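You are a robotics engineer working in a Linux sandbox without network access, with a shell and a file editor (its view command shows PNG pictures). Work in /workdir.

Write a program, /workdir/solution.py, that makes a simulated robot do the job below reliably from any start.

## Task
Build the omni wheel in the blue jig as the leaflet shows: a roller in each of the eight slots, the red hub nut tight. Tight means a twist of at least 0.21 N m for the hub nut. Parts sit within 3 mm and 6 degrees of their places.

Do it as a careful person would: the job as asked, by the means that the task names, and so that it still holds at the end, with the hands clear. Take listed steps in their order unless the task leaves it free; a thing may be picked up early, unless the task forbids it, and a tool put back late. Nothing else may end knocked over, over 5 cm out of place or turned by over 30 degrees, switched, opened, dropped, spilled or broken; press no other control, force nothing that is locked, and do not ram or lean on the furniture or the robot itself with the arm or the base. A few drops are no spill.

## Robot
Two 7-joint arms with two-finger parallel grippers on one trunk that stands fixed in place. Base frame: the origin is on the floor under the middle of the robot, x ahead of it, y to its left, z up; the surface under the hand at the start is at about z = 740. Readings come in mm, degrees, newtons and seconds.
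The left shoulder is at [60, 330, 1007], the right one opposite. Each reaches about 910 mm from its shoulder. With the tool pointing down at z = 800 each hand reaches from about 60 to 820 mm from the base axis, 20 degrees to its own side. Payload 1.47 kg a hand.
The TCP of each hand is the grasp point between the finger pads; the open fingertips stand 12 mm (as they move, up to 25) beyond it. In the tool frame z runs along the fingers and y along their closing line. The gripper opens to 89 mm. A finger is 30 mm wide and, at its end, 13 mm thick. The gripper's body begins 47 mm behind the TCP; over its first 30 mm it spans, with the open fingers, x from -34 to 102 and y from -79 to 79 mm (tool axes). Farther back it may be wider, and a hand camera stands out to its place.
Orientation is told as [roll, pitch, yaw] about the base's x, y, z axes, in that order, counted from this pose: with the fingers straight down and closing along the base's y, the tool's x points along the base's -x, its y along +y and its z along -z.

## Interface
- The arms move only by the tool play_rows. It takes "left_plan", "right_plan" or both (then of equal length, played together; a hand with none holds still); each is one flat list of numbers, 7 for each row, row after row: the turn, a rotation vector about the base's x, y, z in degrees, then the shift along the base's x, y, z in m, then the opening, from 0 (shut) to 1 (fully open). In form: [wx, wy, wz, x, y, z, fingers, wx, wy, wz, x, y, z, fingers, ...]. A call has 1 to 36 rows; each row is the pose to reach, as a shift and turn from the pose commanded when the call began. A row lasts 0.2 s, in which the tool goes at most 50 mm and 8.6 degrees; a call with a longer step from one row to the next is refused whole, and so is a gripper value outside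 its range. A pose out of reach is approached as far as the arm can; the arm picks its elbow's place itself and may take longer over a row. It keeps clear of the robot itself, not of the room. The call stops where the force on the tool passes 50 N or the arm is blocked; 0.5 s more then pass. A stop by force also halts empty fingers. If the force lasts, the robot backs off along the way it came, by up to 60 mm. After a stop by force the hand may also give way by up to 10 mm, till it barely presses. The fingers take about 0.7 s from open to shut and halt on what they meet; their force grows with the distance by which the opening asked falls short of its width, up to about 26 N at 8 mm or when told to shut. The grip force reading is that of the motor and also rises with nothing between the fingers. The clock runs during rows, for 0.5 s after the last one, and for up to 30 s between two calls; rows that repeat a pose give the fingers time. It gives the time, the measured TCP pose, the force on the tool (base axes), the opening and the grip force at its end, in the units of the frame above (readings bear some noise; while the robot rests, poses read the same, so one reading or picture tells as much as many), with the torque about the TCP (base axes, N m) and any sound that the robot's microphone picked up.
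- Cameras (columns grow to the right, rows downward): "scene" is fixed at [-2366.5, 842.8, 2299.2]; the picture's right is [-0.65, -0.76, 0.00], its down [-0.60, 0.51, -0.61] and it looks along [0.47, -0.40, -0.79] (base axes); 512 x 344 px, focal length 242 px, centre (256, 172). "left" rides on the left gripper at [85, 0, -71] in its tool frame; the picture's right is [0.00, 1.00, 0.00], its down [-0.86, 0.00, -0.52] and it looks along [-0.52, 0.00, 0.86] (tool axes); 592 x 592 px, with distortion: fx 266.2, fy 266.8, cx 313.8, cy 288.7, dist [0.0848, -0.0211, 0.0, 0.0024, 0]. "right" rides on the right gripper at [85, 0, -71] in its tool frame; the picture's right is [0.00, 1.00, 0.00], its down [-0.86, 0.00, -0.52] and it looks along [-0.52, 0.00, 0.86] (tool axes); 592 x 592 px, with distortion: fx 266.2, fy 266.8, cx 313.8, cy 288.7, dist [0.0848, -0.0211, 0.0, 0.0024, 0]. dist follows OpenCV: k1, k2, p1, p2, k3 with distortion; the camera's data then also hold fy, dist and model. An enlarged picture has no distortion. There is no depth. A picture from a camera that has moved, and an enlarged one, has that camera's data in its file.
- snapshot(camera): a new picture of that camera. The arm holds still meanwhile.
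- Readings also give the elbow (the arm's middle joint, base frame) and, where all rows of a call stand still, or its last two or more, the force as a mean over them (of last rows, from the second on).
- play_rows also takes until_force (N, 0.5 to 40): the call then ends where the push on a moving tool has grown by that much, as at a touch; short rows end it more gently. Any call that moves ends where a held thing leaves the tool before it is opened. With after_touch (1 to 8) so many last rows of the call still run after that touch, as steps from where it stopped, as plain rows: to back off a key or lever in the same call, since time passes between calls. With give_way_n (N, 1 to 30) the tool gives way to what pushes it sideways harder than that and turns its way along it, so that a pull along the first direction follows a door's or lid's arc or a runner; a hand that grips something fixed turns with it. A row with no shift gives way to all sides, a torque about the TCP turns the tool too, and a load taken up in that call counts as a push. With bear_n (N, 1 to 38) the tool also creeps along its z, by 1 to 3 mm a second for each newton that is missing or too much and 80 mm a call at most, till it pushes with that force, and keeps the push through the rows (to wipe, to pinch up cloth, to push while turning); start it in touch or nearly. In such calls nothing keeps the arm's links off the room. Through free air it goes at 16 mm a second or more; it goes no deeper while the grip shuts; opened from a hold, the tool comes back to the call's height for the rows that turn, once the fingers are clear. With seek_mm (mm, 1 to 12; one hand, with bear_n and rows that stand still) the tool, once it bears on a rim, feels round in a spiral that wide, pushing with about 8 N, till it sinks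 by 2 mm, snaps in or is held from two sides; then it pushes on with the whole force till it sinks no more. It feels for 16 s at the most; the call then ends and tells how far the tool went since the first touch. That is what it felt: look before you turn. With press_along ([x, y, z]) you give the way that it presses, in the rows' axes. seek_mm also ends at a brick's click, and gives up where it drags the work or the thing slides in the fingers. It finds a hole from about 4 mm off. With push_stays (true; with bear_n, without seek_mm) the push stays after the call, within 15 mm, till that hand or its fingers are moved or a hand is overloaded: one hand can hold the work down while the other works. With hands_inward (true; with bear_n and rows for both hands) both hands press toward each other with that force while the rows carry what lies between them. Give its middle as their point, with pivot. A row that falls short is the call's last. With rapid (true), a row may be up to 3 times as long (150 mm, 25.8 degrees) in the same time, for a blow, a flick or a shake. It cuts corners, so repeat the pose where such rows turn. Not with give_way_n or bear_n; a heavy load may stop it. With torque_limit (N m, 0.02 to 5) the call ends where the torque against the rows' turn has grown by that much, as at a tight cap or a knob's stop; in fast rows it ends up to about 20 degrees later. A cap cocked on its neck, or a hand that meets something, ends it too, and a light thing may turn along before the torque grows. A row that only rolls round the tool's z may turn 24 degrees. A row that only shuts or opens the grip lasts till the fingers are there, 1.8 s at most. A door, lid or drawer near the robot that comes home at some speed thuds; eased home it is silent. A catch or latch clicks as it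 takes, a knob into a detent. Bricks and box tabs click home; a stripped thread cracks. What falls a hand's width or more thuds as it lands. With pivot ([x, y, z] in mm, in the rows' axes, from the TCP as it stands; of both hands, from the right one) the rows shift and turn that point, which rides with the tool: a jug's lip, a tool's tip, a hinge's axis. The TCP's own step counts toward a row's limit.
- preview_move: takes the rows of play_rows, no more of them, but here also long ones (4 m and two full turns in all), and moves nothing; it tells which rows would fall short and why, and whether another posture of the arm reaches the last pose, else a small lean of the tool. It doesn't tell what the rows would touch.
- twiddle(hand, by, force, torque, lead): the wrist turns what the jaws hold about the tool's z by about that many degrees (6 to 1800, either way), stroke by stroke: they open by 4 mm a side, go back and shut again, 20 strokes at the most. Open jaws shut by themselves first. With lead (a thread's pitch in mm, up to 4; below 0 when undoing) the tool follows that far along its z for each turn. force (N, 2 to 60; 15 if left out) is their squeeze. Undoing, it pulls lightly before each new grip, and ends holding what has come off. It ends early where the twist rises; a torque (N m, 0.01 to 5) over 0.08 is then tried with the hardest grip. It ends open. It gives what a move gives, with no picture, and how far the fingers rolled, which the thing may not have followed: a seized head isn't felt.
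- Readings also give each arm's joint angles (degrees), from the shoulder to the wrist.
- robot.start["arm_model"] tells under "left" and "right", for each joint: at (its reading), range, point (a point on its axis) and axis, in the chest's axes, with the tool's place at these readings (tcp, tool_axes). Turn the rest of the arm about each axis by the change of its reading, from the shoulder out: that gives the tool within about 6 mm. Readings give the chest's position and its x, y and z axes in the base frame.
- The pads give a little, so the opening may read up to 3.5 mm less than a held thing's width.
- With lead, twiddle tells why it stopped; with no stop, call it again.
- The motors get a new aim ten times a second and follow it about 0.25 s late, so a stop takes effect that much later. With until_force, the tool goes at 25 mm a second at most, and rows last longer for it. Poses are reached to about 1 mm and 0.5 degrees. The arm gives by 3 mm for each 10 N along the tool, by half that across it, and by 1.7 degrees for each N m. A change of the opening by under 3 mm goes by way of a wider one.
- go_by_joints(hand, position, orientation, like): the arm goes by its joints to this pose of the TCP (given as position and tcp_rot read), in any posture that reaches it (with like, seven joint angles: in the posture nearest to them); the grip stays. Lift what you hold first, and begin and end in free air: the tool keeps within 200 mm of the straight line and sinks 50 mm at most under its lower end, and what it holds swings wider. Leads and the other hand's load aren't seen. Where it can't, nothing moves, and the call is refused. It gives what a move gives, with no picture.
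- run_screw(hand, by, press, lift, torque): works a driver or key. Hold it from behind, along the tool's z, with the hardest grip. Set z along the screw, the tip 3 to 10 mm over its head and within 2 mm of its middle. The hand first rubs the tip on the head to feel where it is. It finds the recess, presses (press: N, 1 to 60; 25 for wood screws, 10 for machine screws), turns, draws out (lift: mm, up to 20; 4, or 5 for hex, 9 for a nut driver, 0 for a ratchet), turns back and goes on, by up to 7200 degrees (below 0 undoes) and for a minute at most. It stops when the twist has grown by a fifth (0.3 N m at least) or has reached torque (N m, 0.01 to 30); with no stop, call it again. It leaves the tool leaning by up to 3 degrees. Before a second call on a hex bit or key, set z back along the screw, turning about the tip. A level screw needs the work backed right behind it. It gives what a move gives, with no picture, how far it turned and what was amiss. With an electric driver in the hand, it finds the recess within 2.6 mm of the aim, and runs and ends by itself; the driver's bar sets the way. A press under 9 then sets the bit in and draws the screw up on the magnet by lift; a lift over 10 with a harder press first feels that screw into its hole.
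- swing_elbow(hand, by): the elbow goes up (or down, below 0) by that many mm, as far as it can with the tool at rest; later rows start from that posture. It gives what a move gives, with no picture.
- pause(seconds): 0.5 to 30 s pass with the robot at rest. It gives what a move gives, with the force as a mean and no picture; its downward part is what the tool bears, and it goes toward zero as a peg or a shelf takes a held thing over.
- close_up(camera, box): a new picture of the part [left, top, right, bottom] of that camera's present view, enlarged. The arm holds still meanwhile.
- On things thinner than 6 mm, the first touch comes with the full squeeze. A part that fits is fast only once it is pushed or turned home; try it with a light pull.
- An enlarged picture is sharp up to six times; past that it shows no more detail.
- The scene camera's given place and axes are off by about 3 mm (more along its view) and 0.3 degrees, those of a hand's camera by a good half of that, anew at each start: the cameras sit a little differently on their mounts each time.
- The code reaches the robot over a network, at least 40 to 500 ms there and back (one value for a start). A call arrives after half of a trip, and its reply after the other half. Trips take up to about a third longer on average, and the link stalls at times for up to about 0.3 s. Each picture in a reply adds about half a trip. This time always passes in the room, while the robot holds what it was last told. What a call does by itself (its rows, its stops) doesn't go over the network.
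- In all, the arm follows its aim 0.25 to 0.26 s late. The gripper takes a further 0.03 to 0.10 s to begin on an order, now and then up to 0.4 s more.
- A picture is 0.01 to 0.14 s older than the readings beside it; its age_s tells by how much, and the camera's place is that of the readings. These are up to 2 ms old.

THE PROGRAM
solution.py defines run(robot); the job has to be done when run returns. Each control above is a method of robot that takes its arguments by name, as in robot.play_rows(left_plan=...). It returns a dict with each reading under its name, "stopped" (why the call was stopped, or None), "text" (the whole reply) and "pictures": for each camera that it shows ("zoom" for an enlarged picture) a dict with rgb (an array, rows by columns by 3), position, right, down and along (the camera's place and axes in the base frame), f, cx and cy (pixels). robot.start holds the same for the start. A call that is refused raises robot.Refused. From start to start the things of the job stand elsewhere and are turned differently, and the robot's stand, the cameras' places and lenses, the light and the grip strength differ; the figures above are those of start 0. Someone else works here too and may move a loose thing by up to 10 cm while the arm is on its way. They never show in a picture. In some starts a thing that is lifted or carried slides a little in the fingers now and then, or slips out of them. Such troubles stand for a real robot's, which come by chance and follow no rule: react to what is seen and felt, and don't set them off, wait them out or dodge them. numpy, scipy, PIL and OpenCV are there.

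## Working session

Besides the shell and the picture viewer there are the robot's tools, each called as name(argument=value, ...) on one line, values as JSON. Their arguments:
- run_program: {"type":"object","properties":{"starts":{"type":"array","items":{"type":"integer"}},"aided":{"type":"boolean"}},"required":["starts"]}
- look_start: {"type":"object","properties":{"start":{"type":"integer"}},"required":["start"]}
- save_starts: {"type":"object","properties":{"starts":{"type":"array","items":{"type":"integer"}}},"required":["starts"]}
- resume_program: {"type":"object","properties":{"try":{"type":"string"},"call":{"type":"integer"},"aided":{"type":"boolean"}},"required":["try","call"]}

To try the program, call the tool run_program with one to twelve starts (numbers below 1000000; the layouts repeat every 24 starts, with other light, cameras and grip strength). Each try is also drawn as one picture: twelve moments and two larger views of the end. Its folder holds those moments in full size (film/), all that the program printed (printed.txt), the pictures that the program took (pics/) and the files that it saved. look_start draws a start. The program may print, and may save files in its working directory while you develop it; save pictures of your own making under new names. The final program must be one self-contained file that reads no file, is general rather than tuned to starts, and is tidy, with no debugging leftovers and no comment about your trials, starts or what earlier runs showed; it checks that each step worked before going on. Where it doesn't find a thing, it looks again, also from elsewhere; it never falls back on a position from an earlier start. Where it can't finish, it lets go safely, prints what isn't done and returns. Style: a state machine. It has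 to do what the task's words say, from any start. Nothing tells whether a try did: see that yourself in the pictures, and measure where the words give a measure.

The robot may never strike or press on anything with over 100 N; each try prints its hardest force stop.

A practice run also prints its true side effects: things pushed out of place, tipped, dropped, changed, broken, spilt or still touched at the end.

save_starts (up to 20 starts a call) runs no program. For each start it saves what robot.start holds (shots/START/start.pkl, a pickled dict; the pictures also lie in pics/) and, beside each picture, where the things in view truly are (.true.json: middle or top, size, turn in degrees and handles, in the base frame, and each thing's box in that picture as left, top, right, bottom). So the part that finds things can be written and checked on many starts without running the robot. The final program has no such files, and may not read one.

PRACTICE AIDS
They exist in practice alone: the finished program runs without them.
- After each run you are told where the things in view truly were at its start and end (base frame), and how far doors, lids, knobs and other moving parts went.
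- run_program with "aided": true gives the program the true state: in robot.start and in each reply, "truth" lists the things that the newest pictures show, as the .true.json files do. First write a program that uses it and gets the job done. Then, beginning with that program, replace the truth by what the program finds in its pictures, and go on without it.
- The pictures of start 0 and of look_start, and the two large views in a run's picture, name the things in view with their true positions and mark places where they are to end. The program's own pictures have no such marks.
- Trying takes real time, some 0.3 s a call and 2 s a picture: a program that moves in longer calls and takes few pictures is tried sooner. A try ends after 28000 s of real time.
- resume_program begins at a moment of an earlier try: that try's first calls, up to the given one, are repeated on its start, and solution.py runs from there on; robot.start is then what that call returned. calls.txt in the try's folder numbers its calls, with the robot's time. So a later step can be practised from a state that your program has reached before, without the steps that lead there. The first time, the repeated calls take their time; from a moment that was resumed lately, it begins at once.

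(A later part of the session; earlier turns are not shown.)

View /tmp/m0.png

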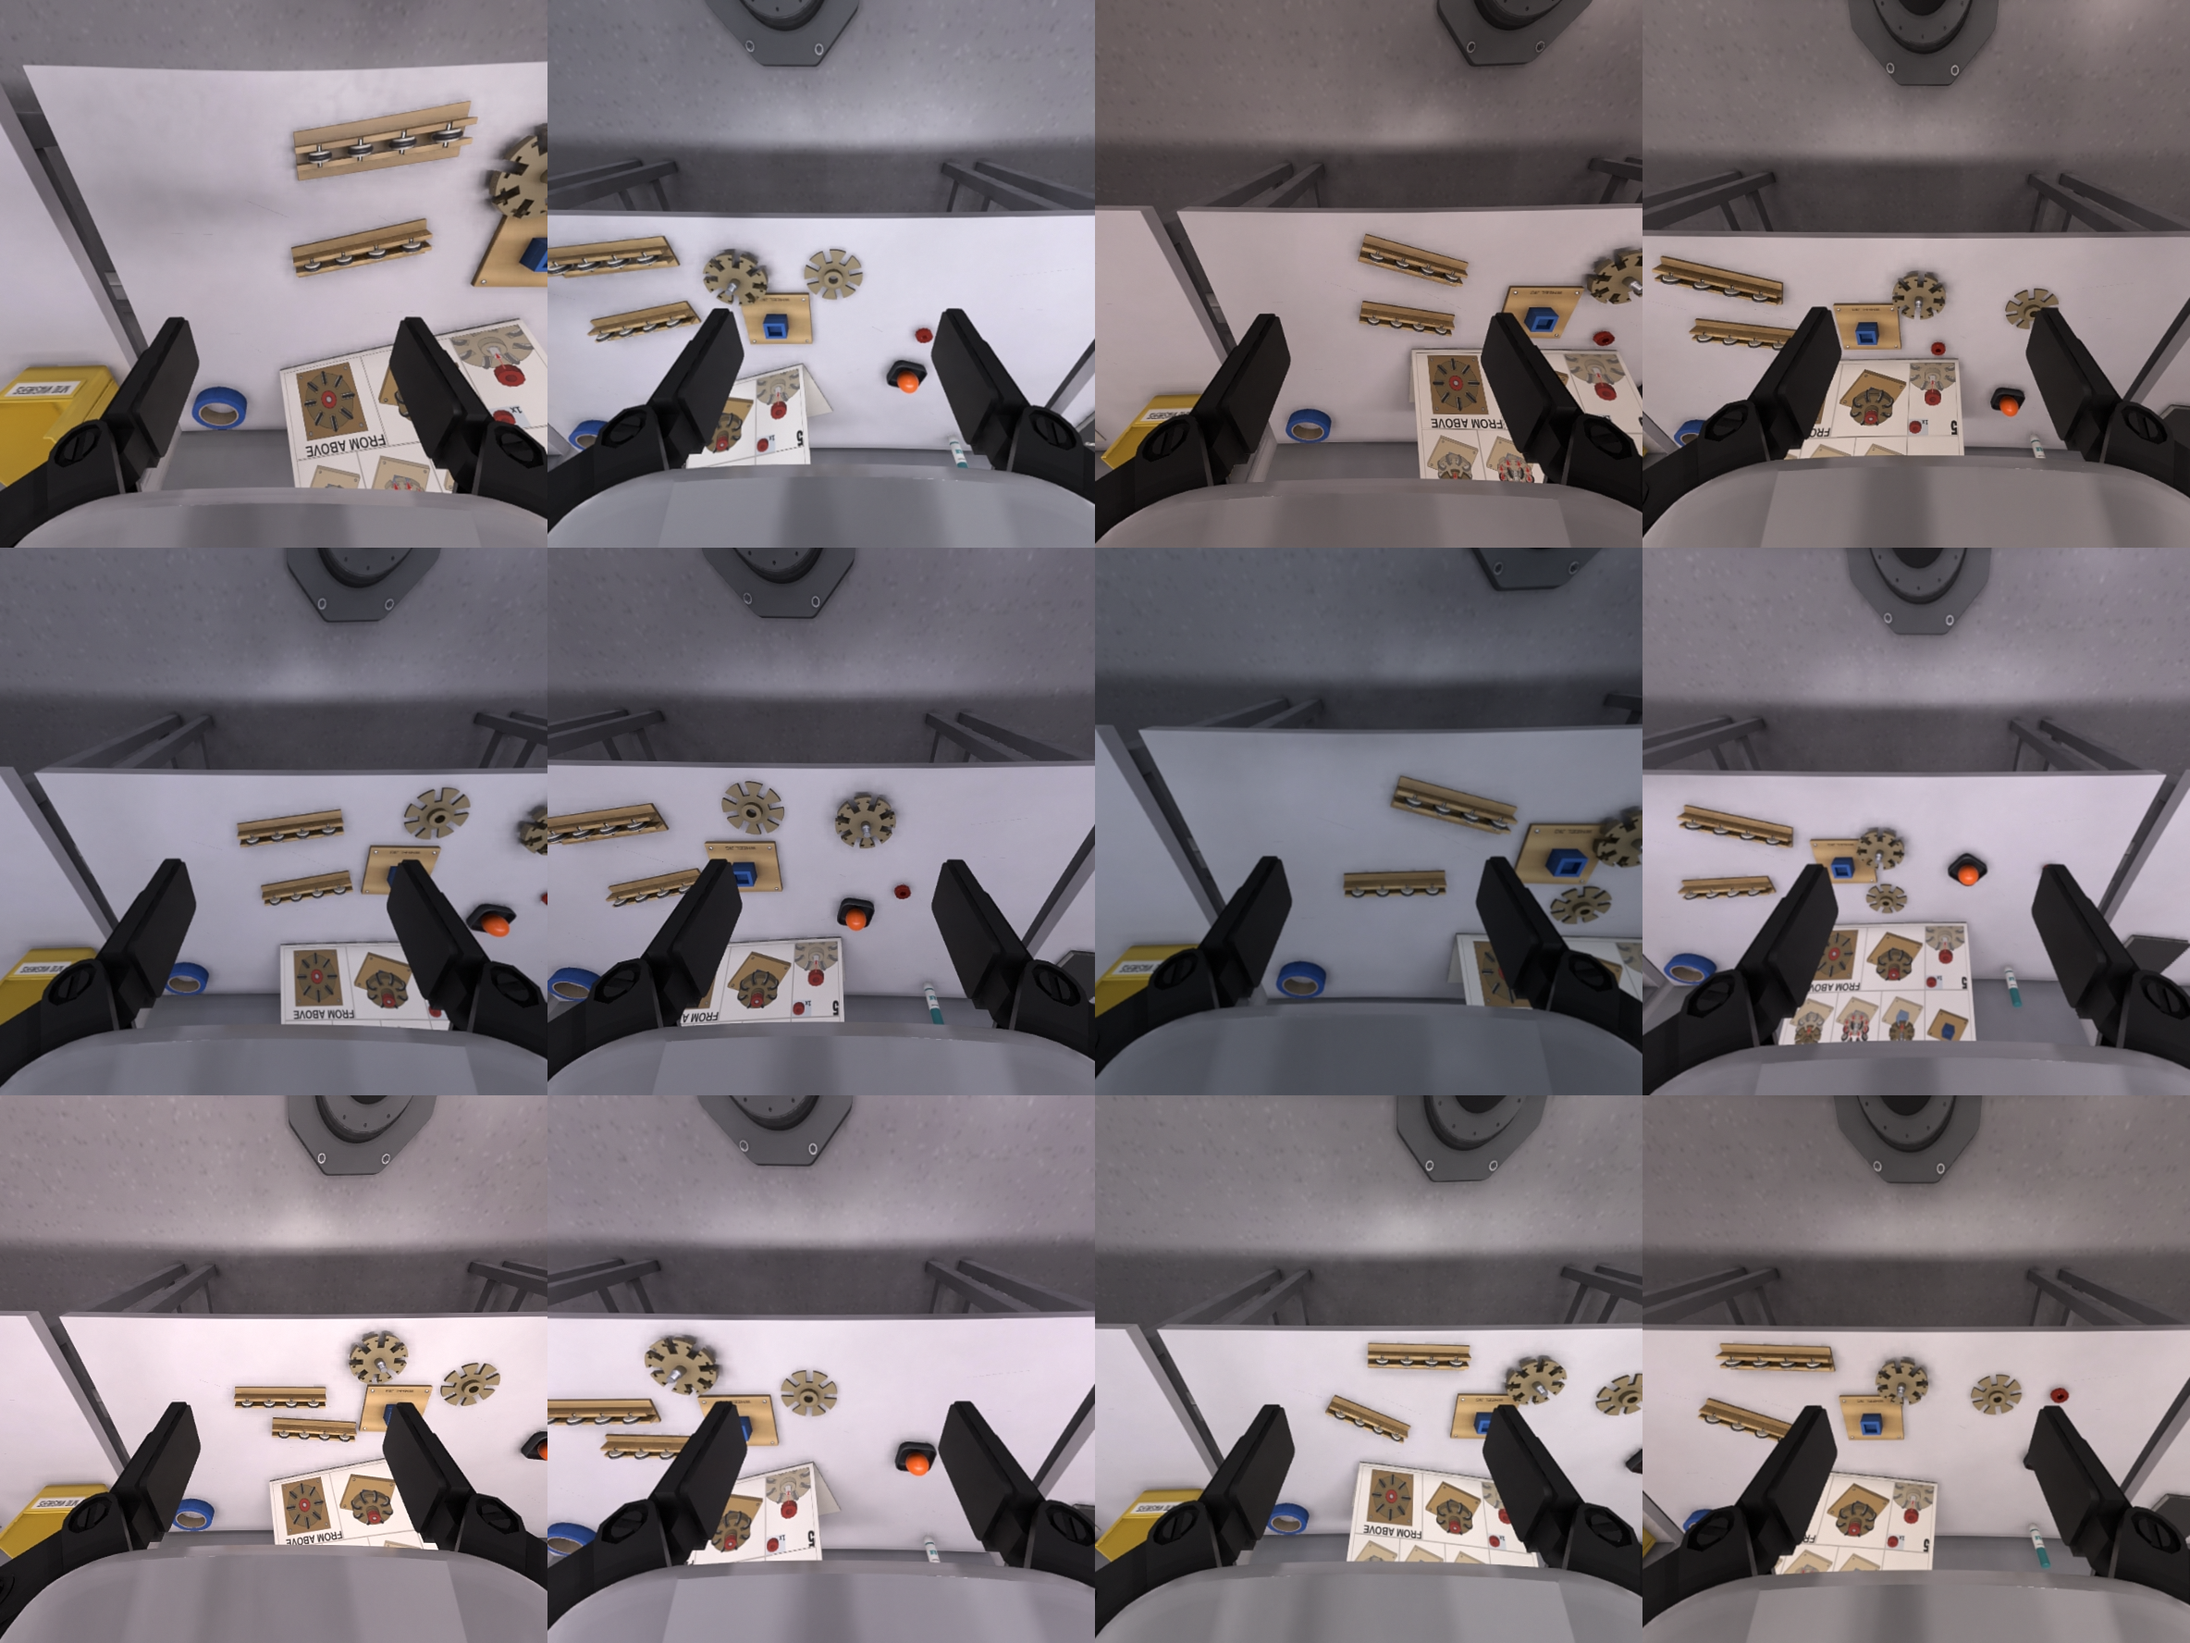

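View /tmp/m2.png

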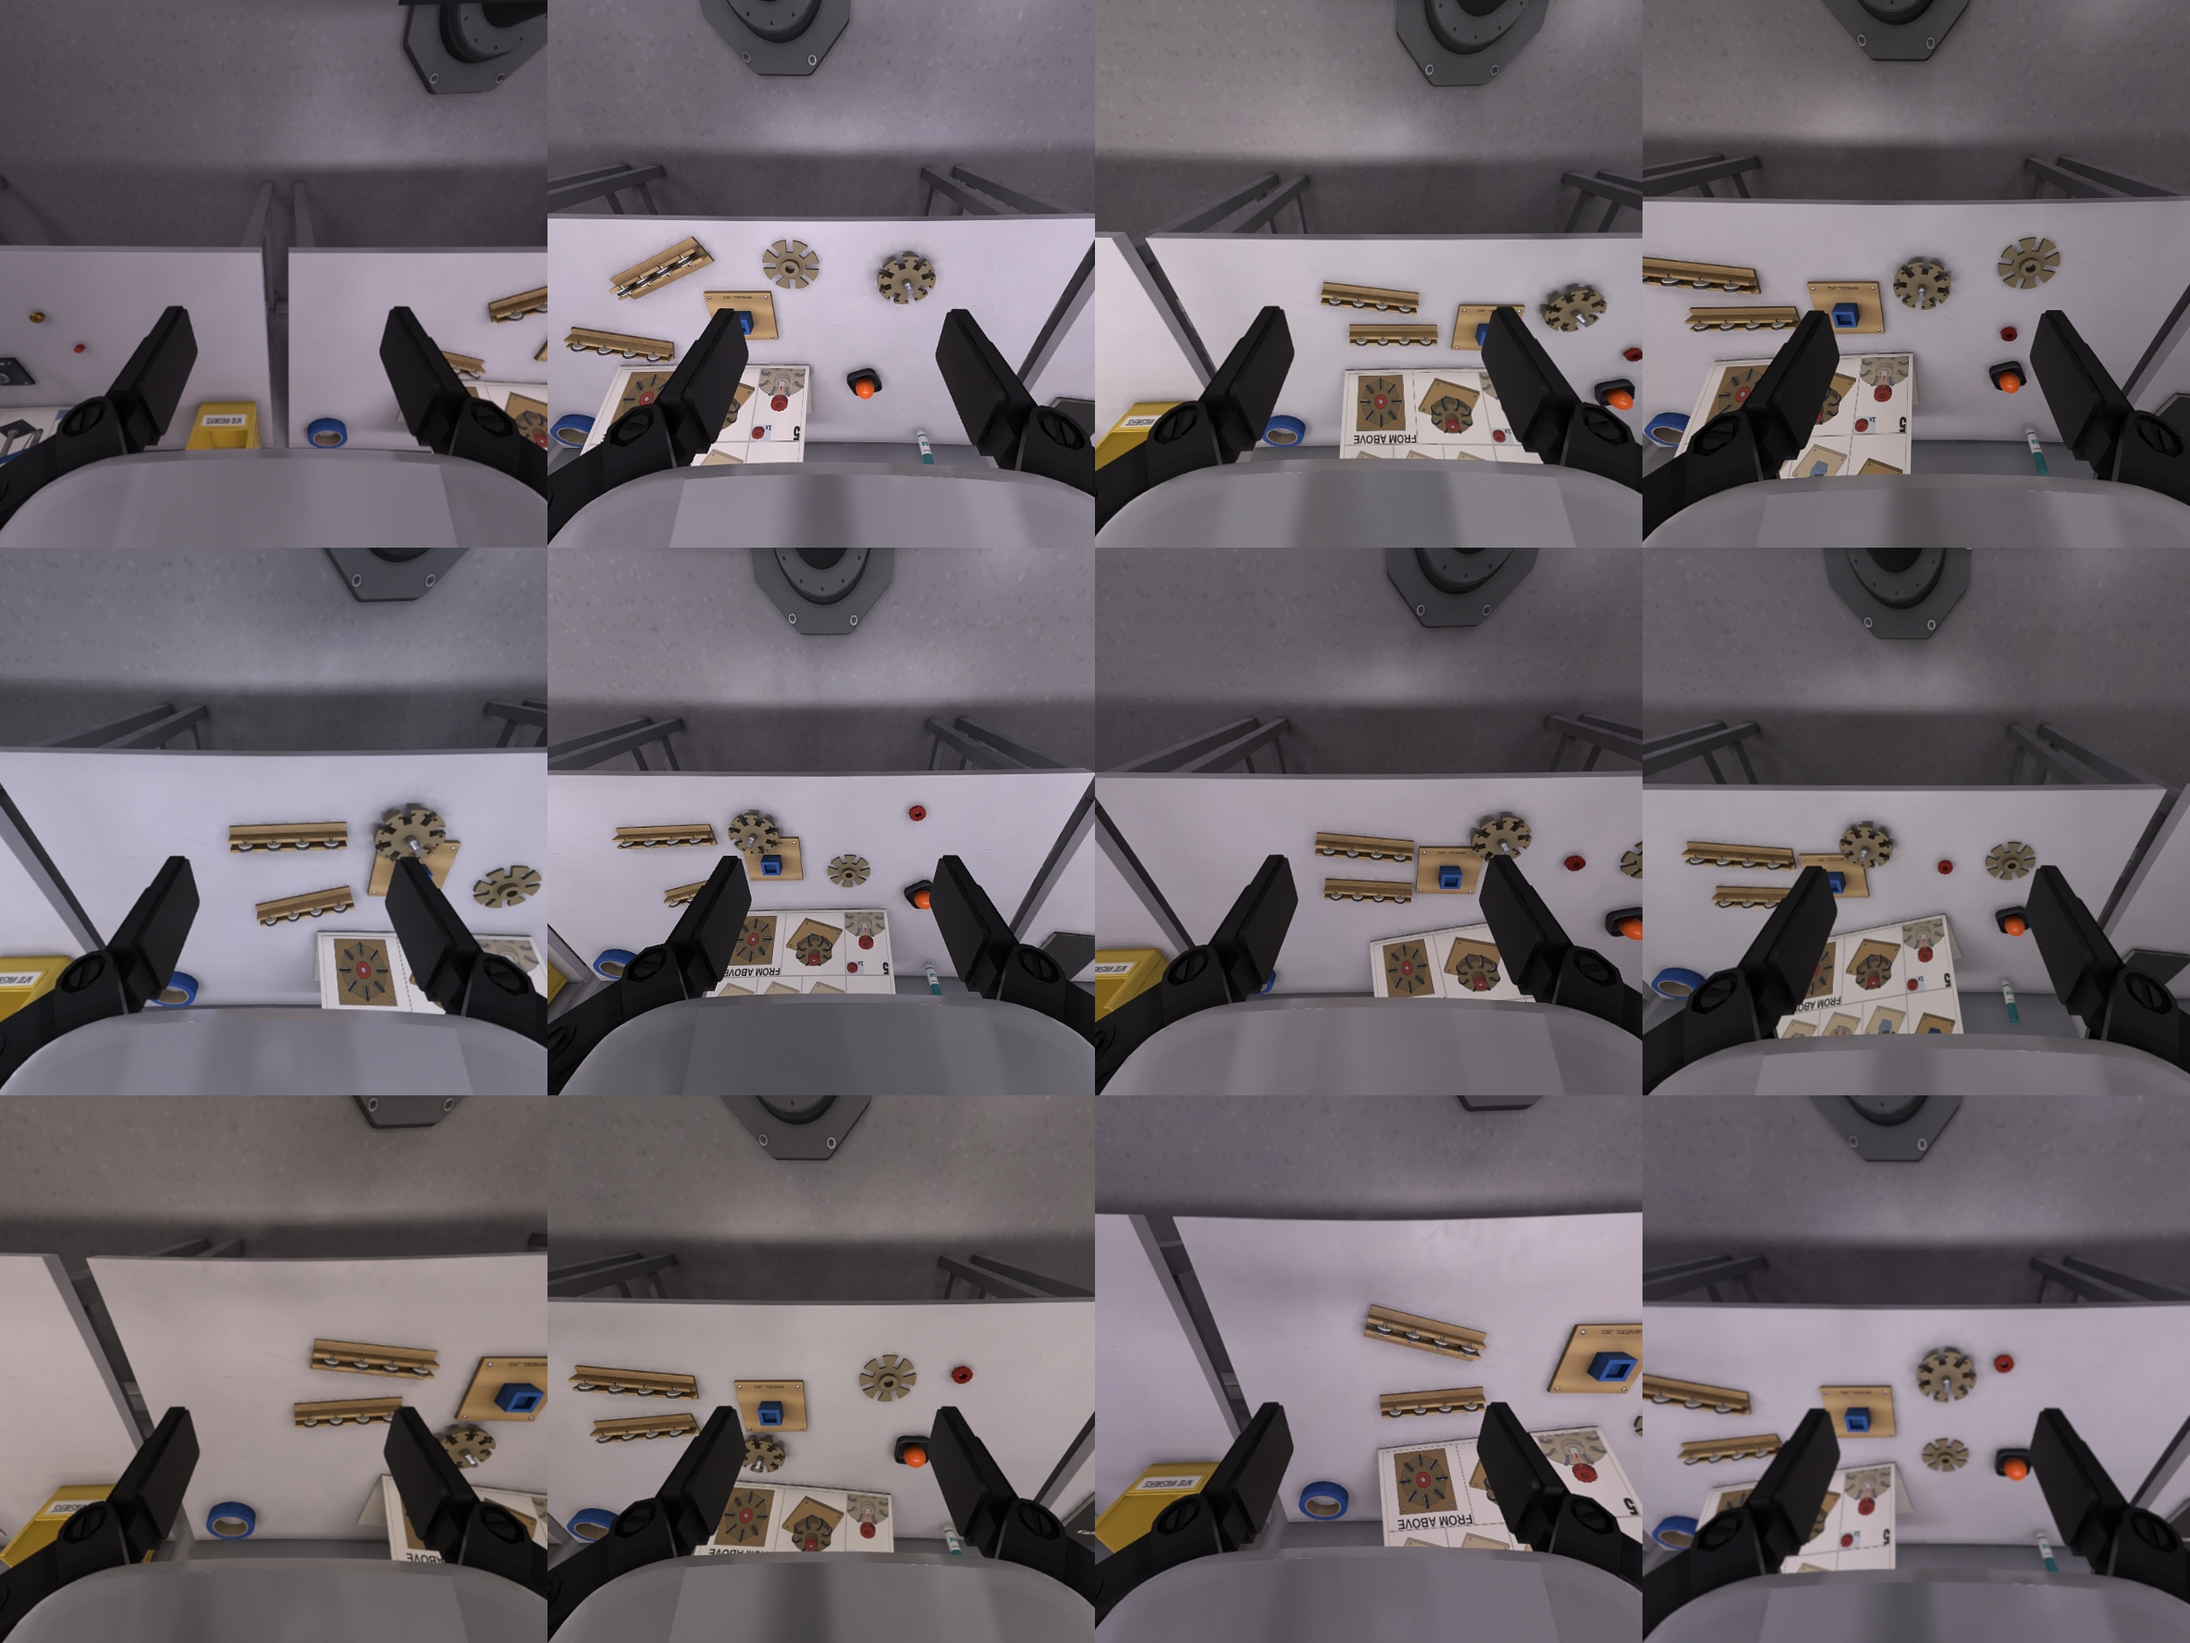

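```bash
mkdir -p /workdir/dev && cd /workdir && cat > dev/base.py <<'E'
import numpy as np, cv2, pickle
from scipy.spatial.transform import Rotation as Rot
from PIL import Image

def rpy(r, p, y):
    return Rot.from_euler('xyz', [r, p, y], degrees=True)

class Arm:
    def __init__(s, robot, name):
        s.r = robot; s.n = name
        st = robot.start
        s.p = np.array(st[name + '_position'], float)
        s.R = rpy(*st[name + '_tcp_rot'])
        s.g = min(1.0, st[name + '_width'] / 89.)
        s.last = st
    def rows(s, p, R, g, step=45., astep=8.):
        d = np.array(p, float) - s.p
        w = (R * s.R.inv()).as_rotvec(degrees=True)
        n = int(max(1, np.ceil(np.linalg.norm(d) / step), np.ceil(np.linalg.norm(w) / astep)))
        return [list(w * k / n) + list(d * k / n / 1000) + [g] for k in range(1, n + 1)]
    def go(s, p=None, R=None, g=None, step=45., astep=8., hold=0, **kw):
        p = s.p if p is None else np.array(p, float); R = s.R if R is None else R; g = s.g if g is None else g
        rows = s.rows(p, R, g, step, astep)
        rows += [rows[-1]] * hold
        assert len(rows) <= 36, len(rows)
        o = s.r.play_rows(**{s.n + '_plan': [float(v) for r in rows for v in r]}, **kw)
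        s.last = o; s.g = g
        if o['stopped']:
            s.p = np.array(o[s.n + '_position']); s.R = rpy(*o[s.n + '_tcp_rot'])
        else:
            s.p = p; s.R = R
        print(s.n, 'go', np.round(p, 1), '->', o[s.n + '_position'], o[s.n + '_tcp_rot'], 'F', o[s.n + '_contact_force'], 'w', o[s.n + '_width'], o['stopped'], 't', o['time'])
        return o
E
cat dev/base.py > solution.py; cat >> solution.py <<'E'

def run(robot):
    L = Arm(robot, 'left'); Rr = Arm(robot, 'right')
    o = Rr.go([500, -400, 1050])
    print(o['text']); print(o.keys(), o['pictures'].keys())
    o = L.go([620, -150, 1000], rpy(0, -35, 15))
    print(o['text'])
    o = robot.snapshot(camera='left'); print(o['text'])
    L.go([600, -140, 1000], rpy(0, -55, 15))
    o = robot.snapshot(camera='left')
    for b in ([150,50,450,350],[150,100,300,250],[300,100,450,250],[150,200,300,350],[300,200,450,350]):
        o = robot.close_up(camera='left', box=b)
    print(o['text']); print({k:(v.shape if k=='rgb' else v) for k,v in o['pictures']['zoom'].items()})
    for name, P in (('lower', [581, -4]), ('upper', [581, 156]), ('nut', [717, 331]), ('jig',[700,50])):
        L.go([P[0], P[1], 900], rpy(0, 0, 0))
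        L.go([P[0]+20, P[1], 830], rpy(0, 0, 0))
        robot.snapshot(camera='left')
        robot.close_up(camera='left', box=[200,130,430,360])
        L.go([P[0], P[1], 900], rpy(0, 0, 0))
    Rr.go([560, -189, 850])
    robot.snapshot(camera='right')
    robot.close_up(camera='right', box=[200,130,430,360])
E
```

```text
(no output)
```

run_program(starts=[0], aided=true)

```text
start 0: the program ran to its end; ended at 31 s after 33 calls; force stops 0; side effects: none; picture: runs/003_start0/film.png
truly, at the start (base frame, mm): lower spoke plate middle [581.0, -4.0, 766.0], turned -58.0 degrees; upper spoke plate middle [581.0, 156.0, 748.0], turned 59.0 degrees; wheel roller middle [538.0, -123.0, 761.0], turned 7.0 degrees; wheel roller middle [544.0, -167.0, 761.0], turned 7.0 degrees; wheel roller middle [549.0, -211.0, 761.0], turned 7.0 degrees; wheel roller middle [555.0, -254.0, 761.0], turned 7.0 degrees; wheel roller middle [666.0, -126.0, 761.0], turned 13.0 degrees; wheel roller middle [676.0, -169.0, 761.0], turned 13.0 degrees; wheel roller middle [686.0, -212.0, 761.0], turned 13.0 degrees; wheel roller middle [696.0, -255.0, 761.0], turned 13.0 degrees; hub nut middle [717.0, 331.0, 746.0], turned -79.0 degrees; roller rack middle [546.0, -189.0, 751.0], turned -83.0 degrees; roller rack middle [681.0, -191.0, 751.0], turned -77.0 degrees; leaflet middle [968.0, -79.0, 873.0], turned -70.0 degrees
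truly, at the end (base frame, mm): lower spoke plate middle [581.0, -4.0, 766.0], turned -58.0 degrees; upper spoke plate middle [581.0, 156.0, 748.0], turned 59.0 degrees; wheel roller middle [538.0, -123.0, 761.0], turned 7.0 degrees; wheel roller middle [544.0, -167.0, 761.0], turned 7.0 degrees; wheel roller middle [549.0, -211.0, 761.0], turned 7.0 degrees; wheel roller middle [555.0, -254.0, 761.0], turned 7.0 degrees; wheel roller middle [666.0, -126.0, 761.0], turned 13.0 degrees; wheel roller middle [676.0, -169.0, 761.0], turned 13.0 degrees; wheel roller middle [686.0, -212.0, 761.0], turned 13.0 degrees; wheel roller middle [696.0, -255.0, 761.0], turned 13.0 degrees; roller rack middle [546.0, -189.0, 751.0], turned -83.0 degrees; roller rack middle [681.0, -191.0, 751.0], turned -77.0 degrees; leaflet middle [968.0, -79.0, 873.0], turned -70.0 degrees; orange ball middle [835.0, 312.0, 765.0], turned 157.0 degrees; ball dish middle [835.0, 312.0, 749.0], turned -107.0 degrees
_tcp_rot: [0.1, -34.8, 14.7]
left_contact_force: [-0.5, -0.3, -1.2]
left_torque: [0.01, -0.03, -0.01]
left_width: 89.1
left_finger_force: 0.0
left_joint angles: [52.9, 44.8, -7.1, 56.4, -28.5, 65.1, -107.7]
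left_elbow: [211.5, 142.8, 1179.2]
right_position: [500.7, -399.8, 1050.1]
right_tcp_rot: [0.0, 0.0, 0.0]
right_contact_force: [0.3, -0.7, 1.3]
right_torque: [0.01, 0.0, 0.0]
right_width: 88.8
right_finger_force: 0.0
right_joint angles: [-95.3, 40.1, 110.2, 107.8, -37.2, 88.7, -158.6]
right_elbow: [90.3, -507.7, 1240.9]
left joints allow a turn about the tool's z of: [70.0, -310.0]
chest position: [-0.1, -0.1, 1007.1]
chest axes: [[1.0, -0.0001, 0.0], [0.0001, 1.0, 0.0], [0.0, 0.0, 1.0]]
taken
left go [ 600. -140. 1000.] -> [600.1, -140.6, 1000.8] [-0.1, -55.1, 15.0] F [0.0, -0.8, 0.3] w 89.1 None t 5.5
3.98 times; it has an f, cx and cy of its own
{'position': array([ 497.6, -166.9,  970. ]), 'right': array([-2.585e-01,  9.660e-01, -1.000e-04]), 'down': array([0.063 , 0.017 , 0.9979]), 'along': array([ 0.9639,  0.2579, -0.0653]), 'f': 1060.1, 'cx': 58.5, 'cy': 349.3, 'age_s': 0.043, 'rgb': (592, 592, 3)}
left go [581.  -4. 900.] -> [581.1, -4.0, 900.4] [0.1, 0.0, -0.1] F [0.6, -0.6, 0.0] w 89.1 None t 8.9
left go [601.  -4. 830.] -> [600.9, -3.4, 830.4] [0.2, 0.1, -0.1] F [-0.7, -0.1, -0.4] w 89.1 None t 10.1
left go [581.  -4. 900.] -> [580.9, -2.6, 900.4] [0.1, 0.0, -0.1] F [0.3, 0.1, 1.3] w 89.1 None t 11.6
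left go [581. 156. 900.] -> [581.4, 155.9, 899.9] [0.1, 0.0, -0.1] F [-0.1, -0.3, -0.7] w 89.1 None t 13.8
left go [601. 156. 830.] -> [601.3, 156.0, 830.7] [0.1, 0.0, -0.1] F [0.2, 0.1, -0.3] w 89.1 None t 15.5
left go [581. 156. 900.] -> [581.9, 156.3, 899.8] [0.2, 0.0, -0.2] F [0.3, -1.2, -0.7] w 89.1 None t 16.9
left go [717. 331. 900.] -> [718.0, 329.8, 900.9] [0.1, 0.0, -0.1] F [0.4, -0.2, -0.1] w 89.1 None t 19.2
left go [737. 331. 830.] -> [737.0, 331.6, 829.7] [0.1, 0.0, -0.1] F [-0.4, 0.5, -0.1] w 89.1 None t 21.0
left go [717. 331. 900.] -> [716.5, 332.1, 899.3] [0.1, 0.0, -0.1] F [-0.3, -0.1, -0.3] w 89.1 None t 23.1
left go [700.  50. 900.] -> [699.0, 51.3, 899.8] [0.1, 0.1, -0.1] F [-0.5, 0.0, -0.3] w 89.1 None t 25.9
left go [720.  50. 830.] -> [718.4, 50.8, 830.2] [0.1, 0.0, -0.1] F [0.4, -0.5, 0.7] w 89.1 None t 27.6
left go [700.  50. 900.] -> [698.0, 50.2, 899.5] [0.1, 0.0, -0.1] F [-0.7, 0.6, 0.3] w 89.1 None t 29.1
right go [ 560. -189.  850.] -> [559.2, -188.8, 849.0] [-0.1, 0.2, -0.1] F [-0.6, 0.2, -0.8] w 88.8 None t 31.1
```

```bash
cd /workdir/runs/003_start0; ls . pics film; head -30 printed.txt; cat calls.txt | head -40
```

```text
.:
calls.txt
film
film.png
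pics
printed.txt
solution.py

film:
00_0s.png
01_6s.png
02_6s.png
03_12s.png
04_12s.png
05_17s.png
06_17s.png
07_23s.png
08_23s.png
09_29s.png
10_29s.png
11_31s.png

pics:
000_left.json
000_left.png
000_right.json
000_right.png
000_scene.json
000_scene.png
003_left.json
003_left.png
006_left.json
006_left.png
007_zoom.json
007_zoom.png
008_zoom.json
008_zoom.png
009_zoom.json
009_zoom.png
010_zoom.json
010_zoom.png
011_zoom.json
011_zoom.png
014_left.json
014_left.png
015_zoom.json
015_zoom.png
020_left.json
020_left.png
021_zoom.json
021_zoom.png
026_left.json
026_left.png
027_zoom.json
027_zoom.png
032_left.json
032_left.png
033_zoom.json
033_zoom.png
037_right.json
037_right.png
038_zoom.json
038_zoom.png
right go [ 500. -400. 1050.] -> [500.6, -398.7, 1050.4] [0.0, -0.3, 0.0] F [-0.8, 0.6, 0.1] w 88.8 None t 1.4
time: 1.4
left_position: [433.2, 162.7, 1025.6]
left_tcp_rot: [0.0, 0.0, 0.0]
left_contact_force: [-0.2, -0.9, 0.4]
left_torque: [-0.01, 0.01, -0.01]
left_width: 89.1
left_finger_force: 0.1
left_joint angles: [39.6, -13.8, -13.9, 121.2, -3.4, 72.2, -152.9]
left_elbow: [51.4, 352.0, 1303.9]
right_position: [500.6, -398.7, 1050.4]
right_tcp_rot: [0.0, -0.3, 0.0]
right_contact_force: [-0.8, 0.6, 0.1]
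right_torque: [-0.01, -0.01, 0.0]
right_width: 88.8
right_finger_force: 0.1
right_joint angles: [-95.6, 40.2, 110.5, 108.1, -37.3, 88.5, -158.6]
right_elbow: [91.5, -509.6, 1244.4]
right joints allow a turn about the tool's z of: [360.0, -30.0]
chest position: [-0.1, 0.1, 1007.1]
chest axes: [[1.0, -0.0001, 0.0], [0.0001, 1.0, -0.0001], [0.0, 0.0001, 1.0]]
dict_keys(['stopped', 'text', 'time', 'left_position', 'left_tcp_rot', 'left_contact_force', 'left_torque', 'left_width', 'left_finger_force', 'left_joint angles', 'left_elbow', 'right_position', 'right_tcp_rot', 'right_contact_force', 'right_torque', 'right_width', 'right_finger_force', 'right_joint angles', 'right_elbow', "right joints allow a turn about the tool's z of", 'chest position', 'chest axes', 'truth', 'pictures']) dict_keys([])
left go [ 620. -150. 1000.] -> [619.8, -150.1, 999.8] [0.1, -34.8, 14.7] F [-0.5, -0.3, -1.2] w 89.1 None t 4.0
time: 4.0
left_position: [619.8, -150.1, 999.8]
left_tcp_rot: [0.1, -34.8, 14.7]
left_contact_force: [-0.5, -0.3, -1.2]
left_torque: [0.01, -0.03, -0.01]
left_width: 89.1
left_finger_force: 0.0
1 1.4 s play_rows
2 4.0 s play_rows
3 4.1 s snapshot
4 5.5 s play_rows
5 5.6 s snapshot
6 5.8 s close_up
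7 6.0 s close_up
8 6.1 s close_up
9 6.3 s close_up
10 6.5 s close_up
11 8.9 s play_rows
12 10.1 s play_rows
13 10.2 s snapshot
14 10.4 s close_up
15 11.6 s play_rows
16 13.8 s play_rows
17 15.5 s play_rows
18 15.6 s snapshot
19 15.8 s close_up
20 16.9 s play_rows
21 19.2 s play_rows
22 21.0 s play_rows
23 21.1 s snapshot
24 21.3 s close_up
25 23.1 s play_rows
26 25.9 s play_rows
27 27.6 s play_rows
28 27.8 s snapshot
29 27.9 s close_up
30 29.1 s play_rows
31 31.1 s play_rows
32 31.2 s snapshot
33 31.4 s close_up
```

```bash
cd /workdir; cat > dev/mont.py <<'E'
import sys
from PIL import Image
import numpy as np
def mont(files,out,cols=3,rot=False,size=None):
    ims=[Image.open(f).convert('RGB') for f in files]
    if rot: ims=[i.rotate(180) for i in ims]
    if size: ims=[i.resize((size,int(size*i.height/i.width)),Image.LANCZOS) for i in ims]
    w=max(i.width for i in ims);h=max(i.height for i in ims)
    rows=(len(ims)+cols-1)//cols
    M=Image.new('RGB',(w*min(cols,len(ims)),h*rows))
    for k,i in enumerate(ims): M.paste(i,(k%cols*w,k//cols*h))
    M.save(out)
if __name__=='__main__':
    import argparse
    a=argparse.ArgumentParser();a.add_argument('f',nargs='+');a.add_argument('-c',type=int,default=3);a.add_argument('-r',action='store_true');a.add_argument('-s',type=int);a.add_argument('-o',default='/tmp/m.png')
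    a=a.parse_args();mont(a.f,a.o,a.c,a.r,a.s)
E
cd runs/003_start0/pics; python3 /workdir/dev/mont.py 006_left.png 007_zoom.png -r -c 2; python3 /workdir/dev/mont.py 014_left.png 015_zoom.png 021_zoom.png 027_zoom.png 033_zoom.png 038_zoom.png -o /tmp/m2.png
```

```text
(no output)
```

View /tmp/m.png

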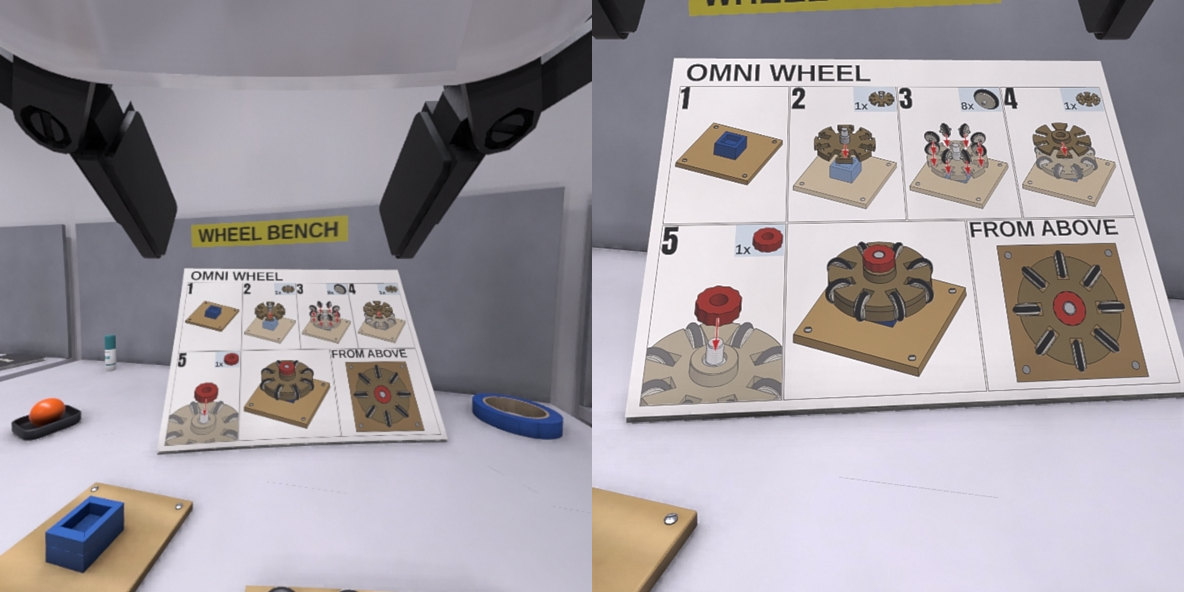

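View /tmp/m2.png

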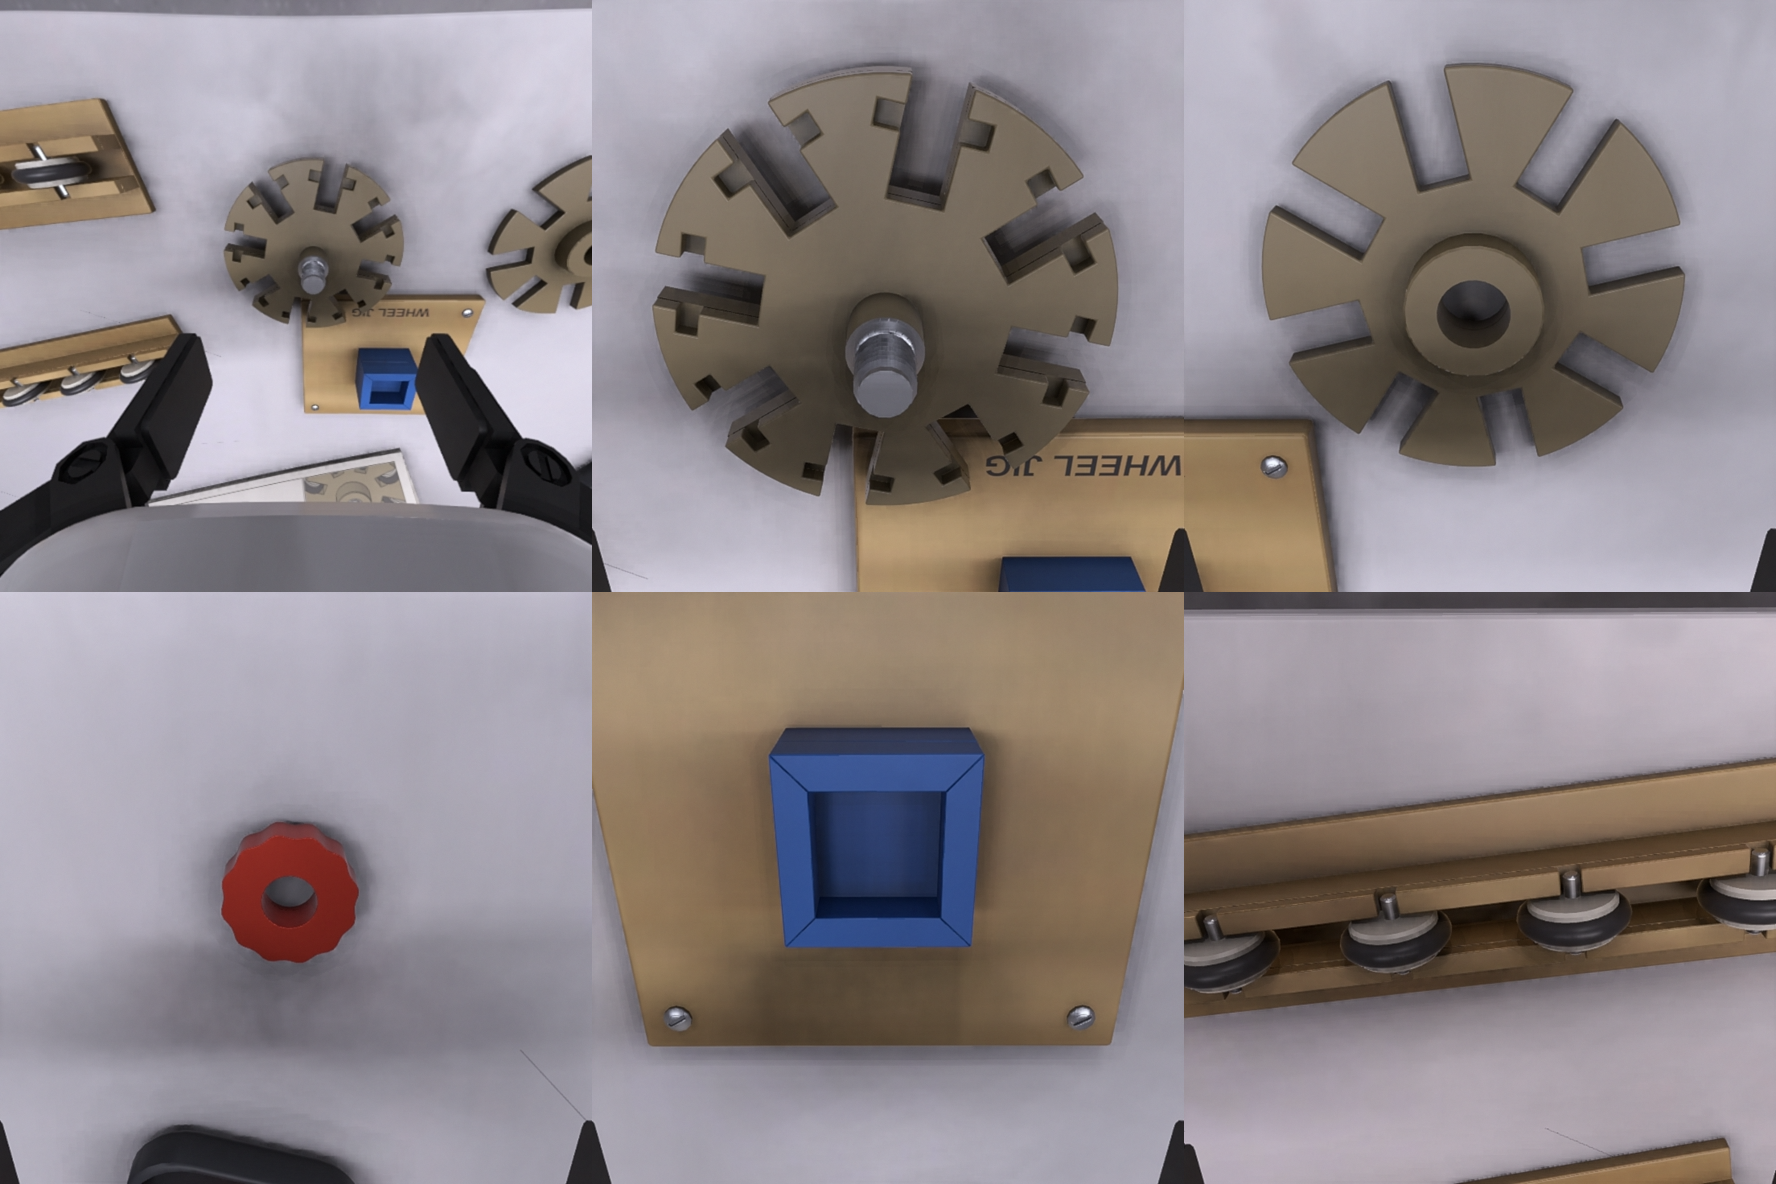

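```bash
cd /workdir; cat dev/base.py > solution.py; cat >> solution.py <<'E'

CAM = np.array([-85., 0, 71])
ALONG = np.array([0.517, 0, -0.856])
def look(A, target, R, dist):
    a = R.apply(ALONG)
    return np.array(target) - a * dist - R.apply(CAM)

def proj(pic, P):
    d = np.array(P) - pic['position']
    x, y, z = d @ pic['right'], d @ pic['down'], d @ pic['along']
    return pic['cx'] + pic['f'] * x / z, pic['cy'] + pic['f'] * y / z, z

def zoom(robot, cam, P, half):
    pic = robot.snapshot(camera=cam)['pictures'][cam]
    u, v, z = proj(pic, P)
    h = max(50, half * pic['f'] / z)
    return robot.close_up(camera=cam, box=[int(u - h), int(v - h), int(u + h), int(v + h)])

def run(robot):
    L = Arm(robot, 'left'); Rr = Arm(robot, 'right')
    Rr.go([450, -450, 1050])
    L.go([620, -150, 1000], rpy(0, -35, 15))
    L.go([740, -130, 1010], rpy(0, -40, 15))
    robot.snapshot(camera='left')
    for b in ([290,260,400,370],[220,260,330,370],[150,260,260,370],[330,160,470,300],[200,140,360,300]):
        robot.close_up(camera='left', box=b)
    L.go([500, 0, 950], rpy(0, -20, 0))
    # side views of the lower plate from off the table's edge
    for yaw in (0, -35, 35):
        R = rpy(0, -50, yaw)
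        p = look(L, [581, -4, 775], R, 270)
        L.go(p + [0, 0, 60], R)
        L.go(p, R)
        zoom(robot, 'left', [581, -4, 765], 55)
        L.go(p + [0, 0, 60], R)
    R = rpy(0, -50, 0)
    p = look(L, [581, 156, 775], R, 270)
    L.go(p + [0, 0, 60], R); L.go(p, R)
    zoom(robot, 'left', [581, 156, 750], 55)
    L.go(p + [0, 0, 150], R)
    L.go([500, 200, 1000], rpy(0, 0, 0))
    R = rpy(0, -45, 0)
    Rr.go([400, -189, 950], R)
    p = look(Rr, [544, -167, 775], R, 220)
    Rr.go(p, R)
    zoom(robot, 'right', [544, -167, 760], 30)
    Rr.go([500, -250, 950], rpy(0,0,0))
    R = rpy(0, 0, 7)
    Rr.go([544, -167, 800] + R.apply([75, 0, 0]), R)
    zoom(robot, 'right', [544, -167, 760], 25)
    R = rpy(0, 0, 97)
    Rr.go([544, -250, 900], R)
    Rr.go([538, -123, 800] + R.apply([-10, 0, 0]), R)
    zoom(robot, 'right', [538, -123, 760], 25)
E
```

```text
(no output)
```

run_program(starts=[0], aided=true)

```text
start 0: the program ran to its end; ended at 42 s after 43 calls; force stops 0; side effects: ow rack0 is still touched; picture: runs/004_start0/film.png
truly, at the start (base frame, mm): lower spoke plate middle [581.0, -4.0, 766.0], turned -58.0 degrees; upper spoke plate middle [581.0, 156.0, 748.0], turned 59.0 degrees; wheel roller middle [538.0, -123.0, 761.0], turned 7.0 degrees; wheel roller middle [544.0, -167.0, 761.0], turned 7.0 degrees; wheel roller middle [549.0, -211.0, 761.0], turned 7.0 degrees; wheel roller middle [555.0, -254.0, 761.0], turned 7.0 degrees; wheel roller middle [666.0, -126.0, 761.0], turned 13.0 degrees; wheel roller middle [676.0, -169.0, 761.0], turned 13.0 degrees; wheel roller middle [686.0, -212.0, 761.0], turned 13.0 degrees; wheel roller middle [696.0, -255.0, 761.0], turned 13.0 degrees; hub nut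 middle [717.0, 331.0, 746.0], turned -79.0 degrees; roller rack middle [546.0, -189.0, 751.0], turned -83.0 degrees; roller rack middle [681.0, -191.0, 751.0], turned -77.0 degrees; leaflet middle [968.0, -79.0, 873.0], turned -70.0 degrees
truly, at the end (base frame, mm): lower spoke plate middle [581.0, -4.0, 766.0], turned -58.0 degrees; upper spoke plate middle [581.0, 156.0, 748.0], turned 59.0 degrees; wheel roller middle [552.0, -106.0, 761.0], turned 5.0 degrees; wheel roller middle [556.0, -149.0, 761.0], turned 5.0 degrees; wheel roller middle [560.0, -193.0, 761.0], turned 5.0 degrees; wheel roller middle [666.0, -126.0, 761.0], turned 13.0 degrees; wheel roller middle [676.0, -169.0, 761.0], turned 13.0 degrees; wheel roller middle [686.0, -212.0, 761.0], turned 13.0 degrees; wheel roller middle [696.0, -255.0, 761.0], turned 13.0 degrees; hub nut middle [717.0, 331.0, 746.0], turned -79.0 degrees; roller rack middle [559.0, -171.0, 751.0], turned -85.0 degrees; roller rack middle [681.0, -191.0, 751.0], turned -77.0 degrees; leaflet middle [968.0, -79.0, 873.0], turned -70.0 degrees
.2] [0.0, -0.2, 0.0] F [-0.6, 0.5, 0.0] w 88.8 None t 1.8
left go [ 620. -150. 1000.] -> [620.7, -149.5, 1000.9] [0.1, -34.9, 15.1] F [-0.5, 0.0, -1.0] w 89.1 None t 5.0
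left go [ 740. -130. 1010.] -> [684.7, -139.1, 1004.7] [-0.1, -37.7, 15.0] F [0.2, -0.2, -0.1] w 89.1 None t 6.9
left go [500.   0. 950.] -> [443.6, -8.1, 946.3] [0.1, -18.0, 0.0] F [0.0, 0.1, 0.2] w 89.1 None t 10.2
left go [423.3  -4.  896.1] -> [367.9, -12.4, 891.7] [-0.1, -47.6, 0.0] F [0.1, -0.6, -0.6] w 89.1 None t 11.8
left go [423.3  -4.  836.1] -> [368.1, -12.3, 830.8] [-0.1, -47.6, 0.0] F [0.5, 0.5, 0.1] w 89.1 None t 12.8
left go [423.3  -4.  896.1] -> [367.4, -12.1, 890.8] [-0.1, -47.5, -0.1] F [0.0, 0.9, 0.0] w 89.1 None t 14.2
left go [451.8  86.5 896.1] -> [396.3, 78.3, 891.0] [0.2, -47.7, -35.3] F [-0.7, 0.4, -0.4] w 89.1 None t 15.9
left go [451.8  86.5 836.1] -> [397.1, 77.9, 831.0] [0.1, -47.7, -35.1] F [0.0, 1.0, -0.1] w 89.1 None t 16.9
left go [451.8  86.5 896.1] -> [397.9, 77.8, 890.9] [0.2, -47.7, -35.2] F [0.4, -0.2, -0.1] w 89.1 None t 19.1
left go [451.8 -94.5 896.1] -> [397.2, -102.1, 891.3] [0.3, -47.6, 34.9] F [0.3, 0.0, -0.6] w 89.1 None t 21.6
left go [451.8 -94.5 836.1] -> [396.8, -102.1, 831.3] [0.1, -47.7, 34.9] F [0.2, -0.8, 0.9] w 89.1 None t 22.6
left go [451.8 -94.5 896.1] -> [397.3, -102.7, 890.9] [0.2, -47.5, 34.8] F [-0.1, 0.2, -1.0] w 89.1 None t 24.1
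left go [423.3 156.  896.1] -> [367.7, 148.2, 890.9] [-0.2, -47.7, -0.1] F [0.0, -0.2, -0.8] w 89.1 None t 26.1
left go [423.3 156.  836.1] -> [367.9, 147.2, 831.1] [-0.2, -47.8, 0.0] F [-0.4, 0.8, 0.4] w 89.1 None t 27.1
left go [423.3 156.  986.1] -> [367.9, 148.2, 980.5] [-0.2, -47.6, 0.0] F [-0.6, -0.6, 0.7] w 89.1 None t 28.8
left go [ 500.  200. 1000.] -> [445.9, 192.6, 995.3] [-0.3, 2.1, -0.1] F [-0.9, 0.1, 0.3] w 89.1 None t 30.9
right go [ 400. -189.  950.] -> [400.5, -188.7, 950.5] [0.0, -44.8, -0.1] F [-0.3, 0.9, -0.6] w 88.8 None t 32.9
right go [ 440.7 -167.   837.6] -> [441.1, -166.5, 838.0] [0.0, -44.8, 0.0] F [-0.4, 0.3, 0.1] w 88.8 None t 34.2
right go [ 500. -250.  950.] -> [500.2, -249.4, 949.8] [0.3, 0.3, 0.2] F [0.4, 0.6, -1.2] w 88.8 None t 36.4
right go [ 618.4 -157.9  800. ] -> [618.8, -157.3, 800.4] [0.2, 0.2, 6.8] F [0.3, -0.2, 0.2] w 88.8 None t 38.0
right go [ 544. -250.  900.] -> [579.1, -204.7, 852.0] [0.1, -0.4, 53.6] F [-0.9, -0.2, -0.5] w 88.8 None t 40.4
right go [ 539.2 -132.9  800. ] -> [574.2, -84.5, 762.3] [0.6, -0.2, 53.7] F [-4.3, 0.9, 15.8] w 86.5 None t 41.8
```

```bash
cd /workdir/runs/004_start0/pics; ls | grep zoom.png | tr '\n' ' '; Z=($(ls | grep zoom.png)); python3 /workdir/dev/mont.py ${Z[3]} ${Z[4]} ${Z[5]} ${Z[6]} ${Z[7]} ${Z[8]} -r -c 3; python3 /workdir/dev/mont.py ${Z[9]} ${Z[10]} -c 2 -r -o /tmp/m2.png
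```

```text
006_zoom.png 007_zoom.png 008_zoom.png 009_zoom.png 010_zoom.png 016_zoom.png 021_zoom.png 027_zoom.png 033_zoom.png 040_zoom.png 045_zoom.png 050_zoom.png 
```

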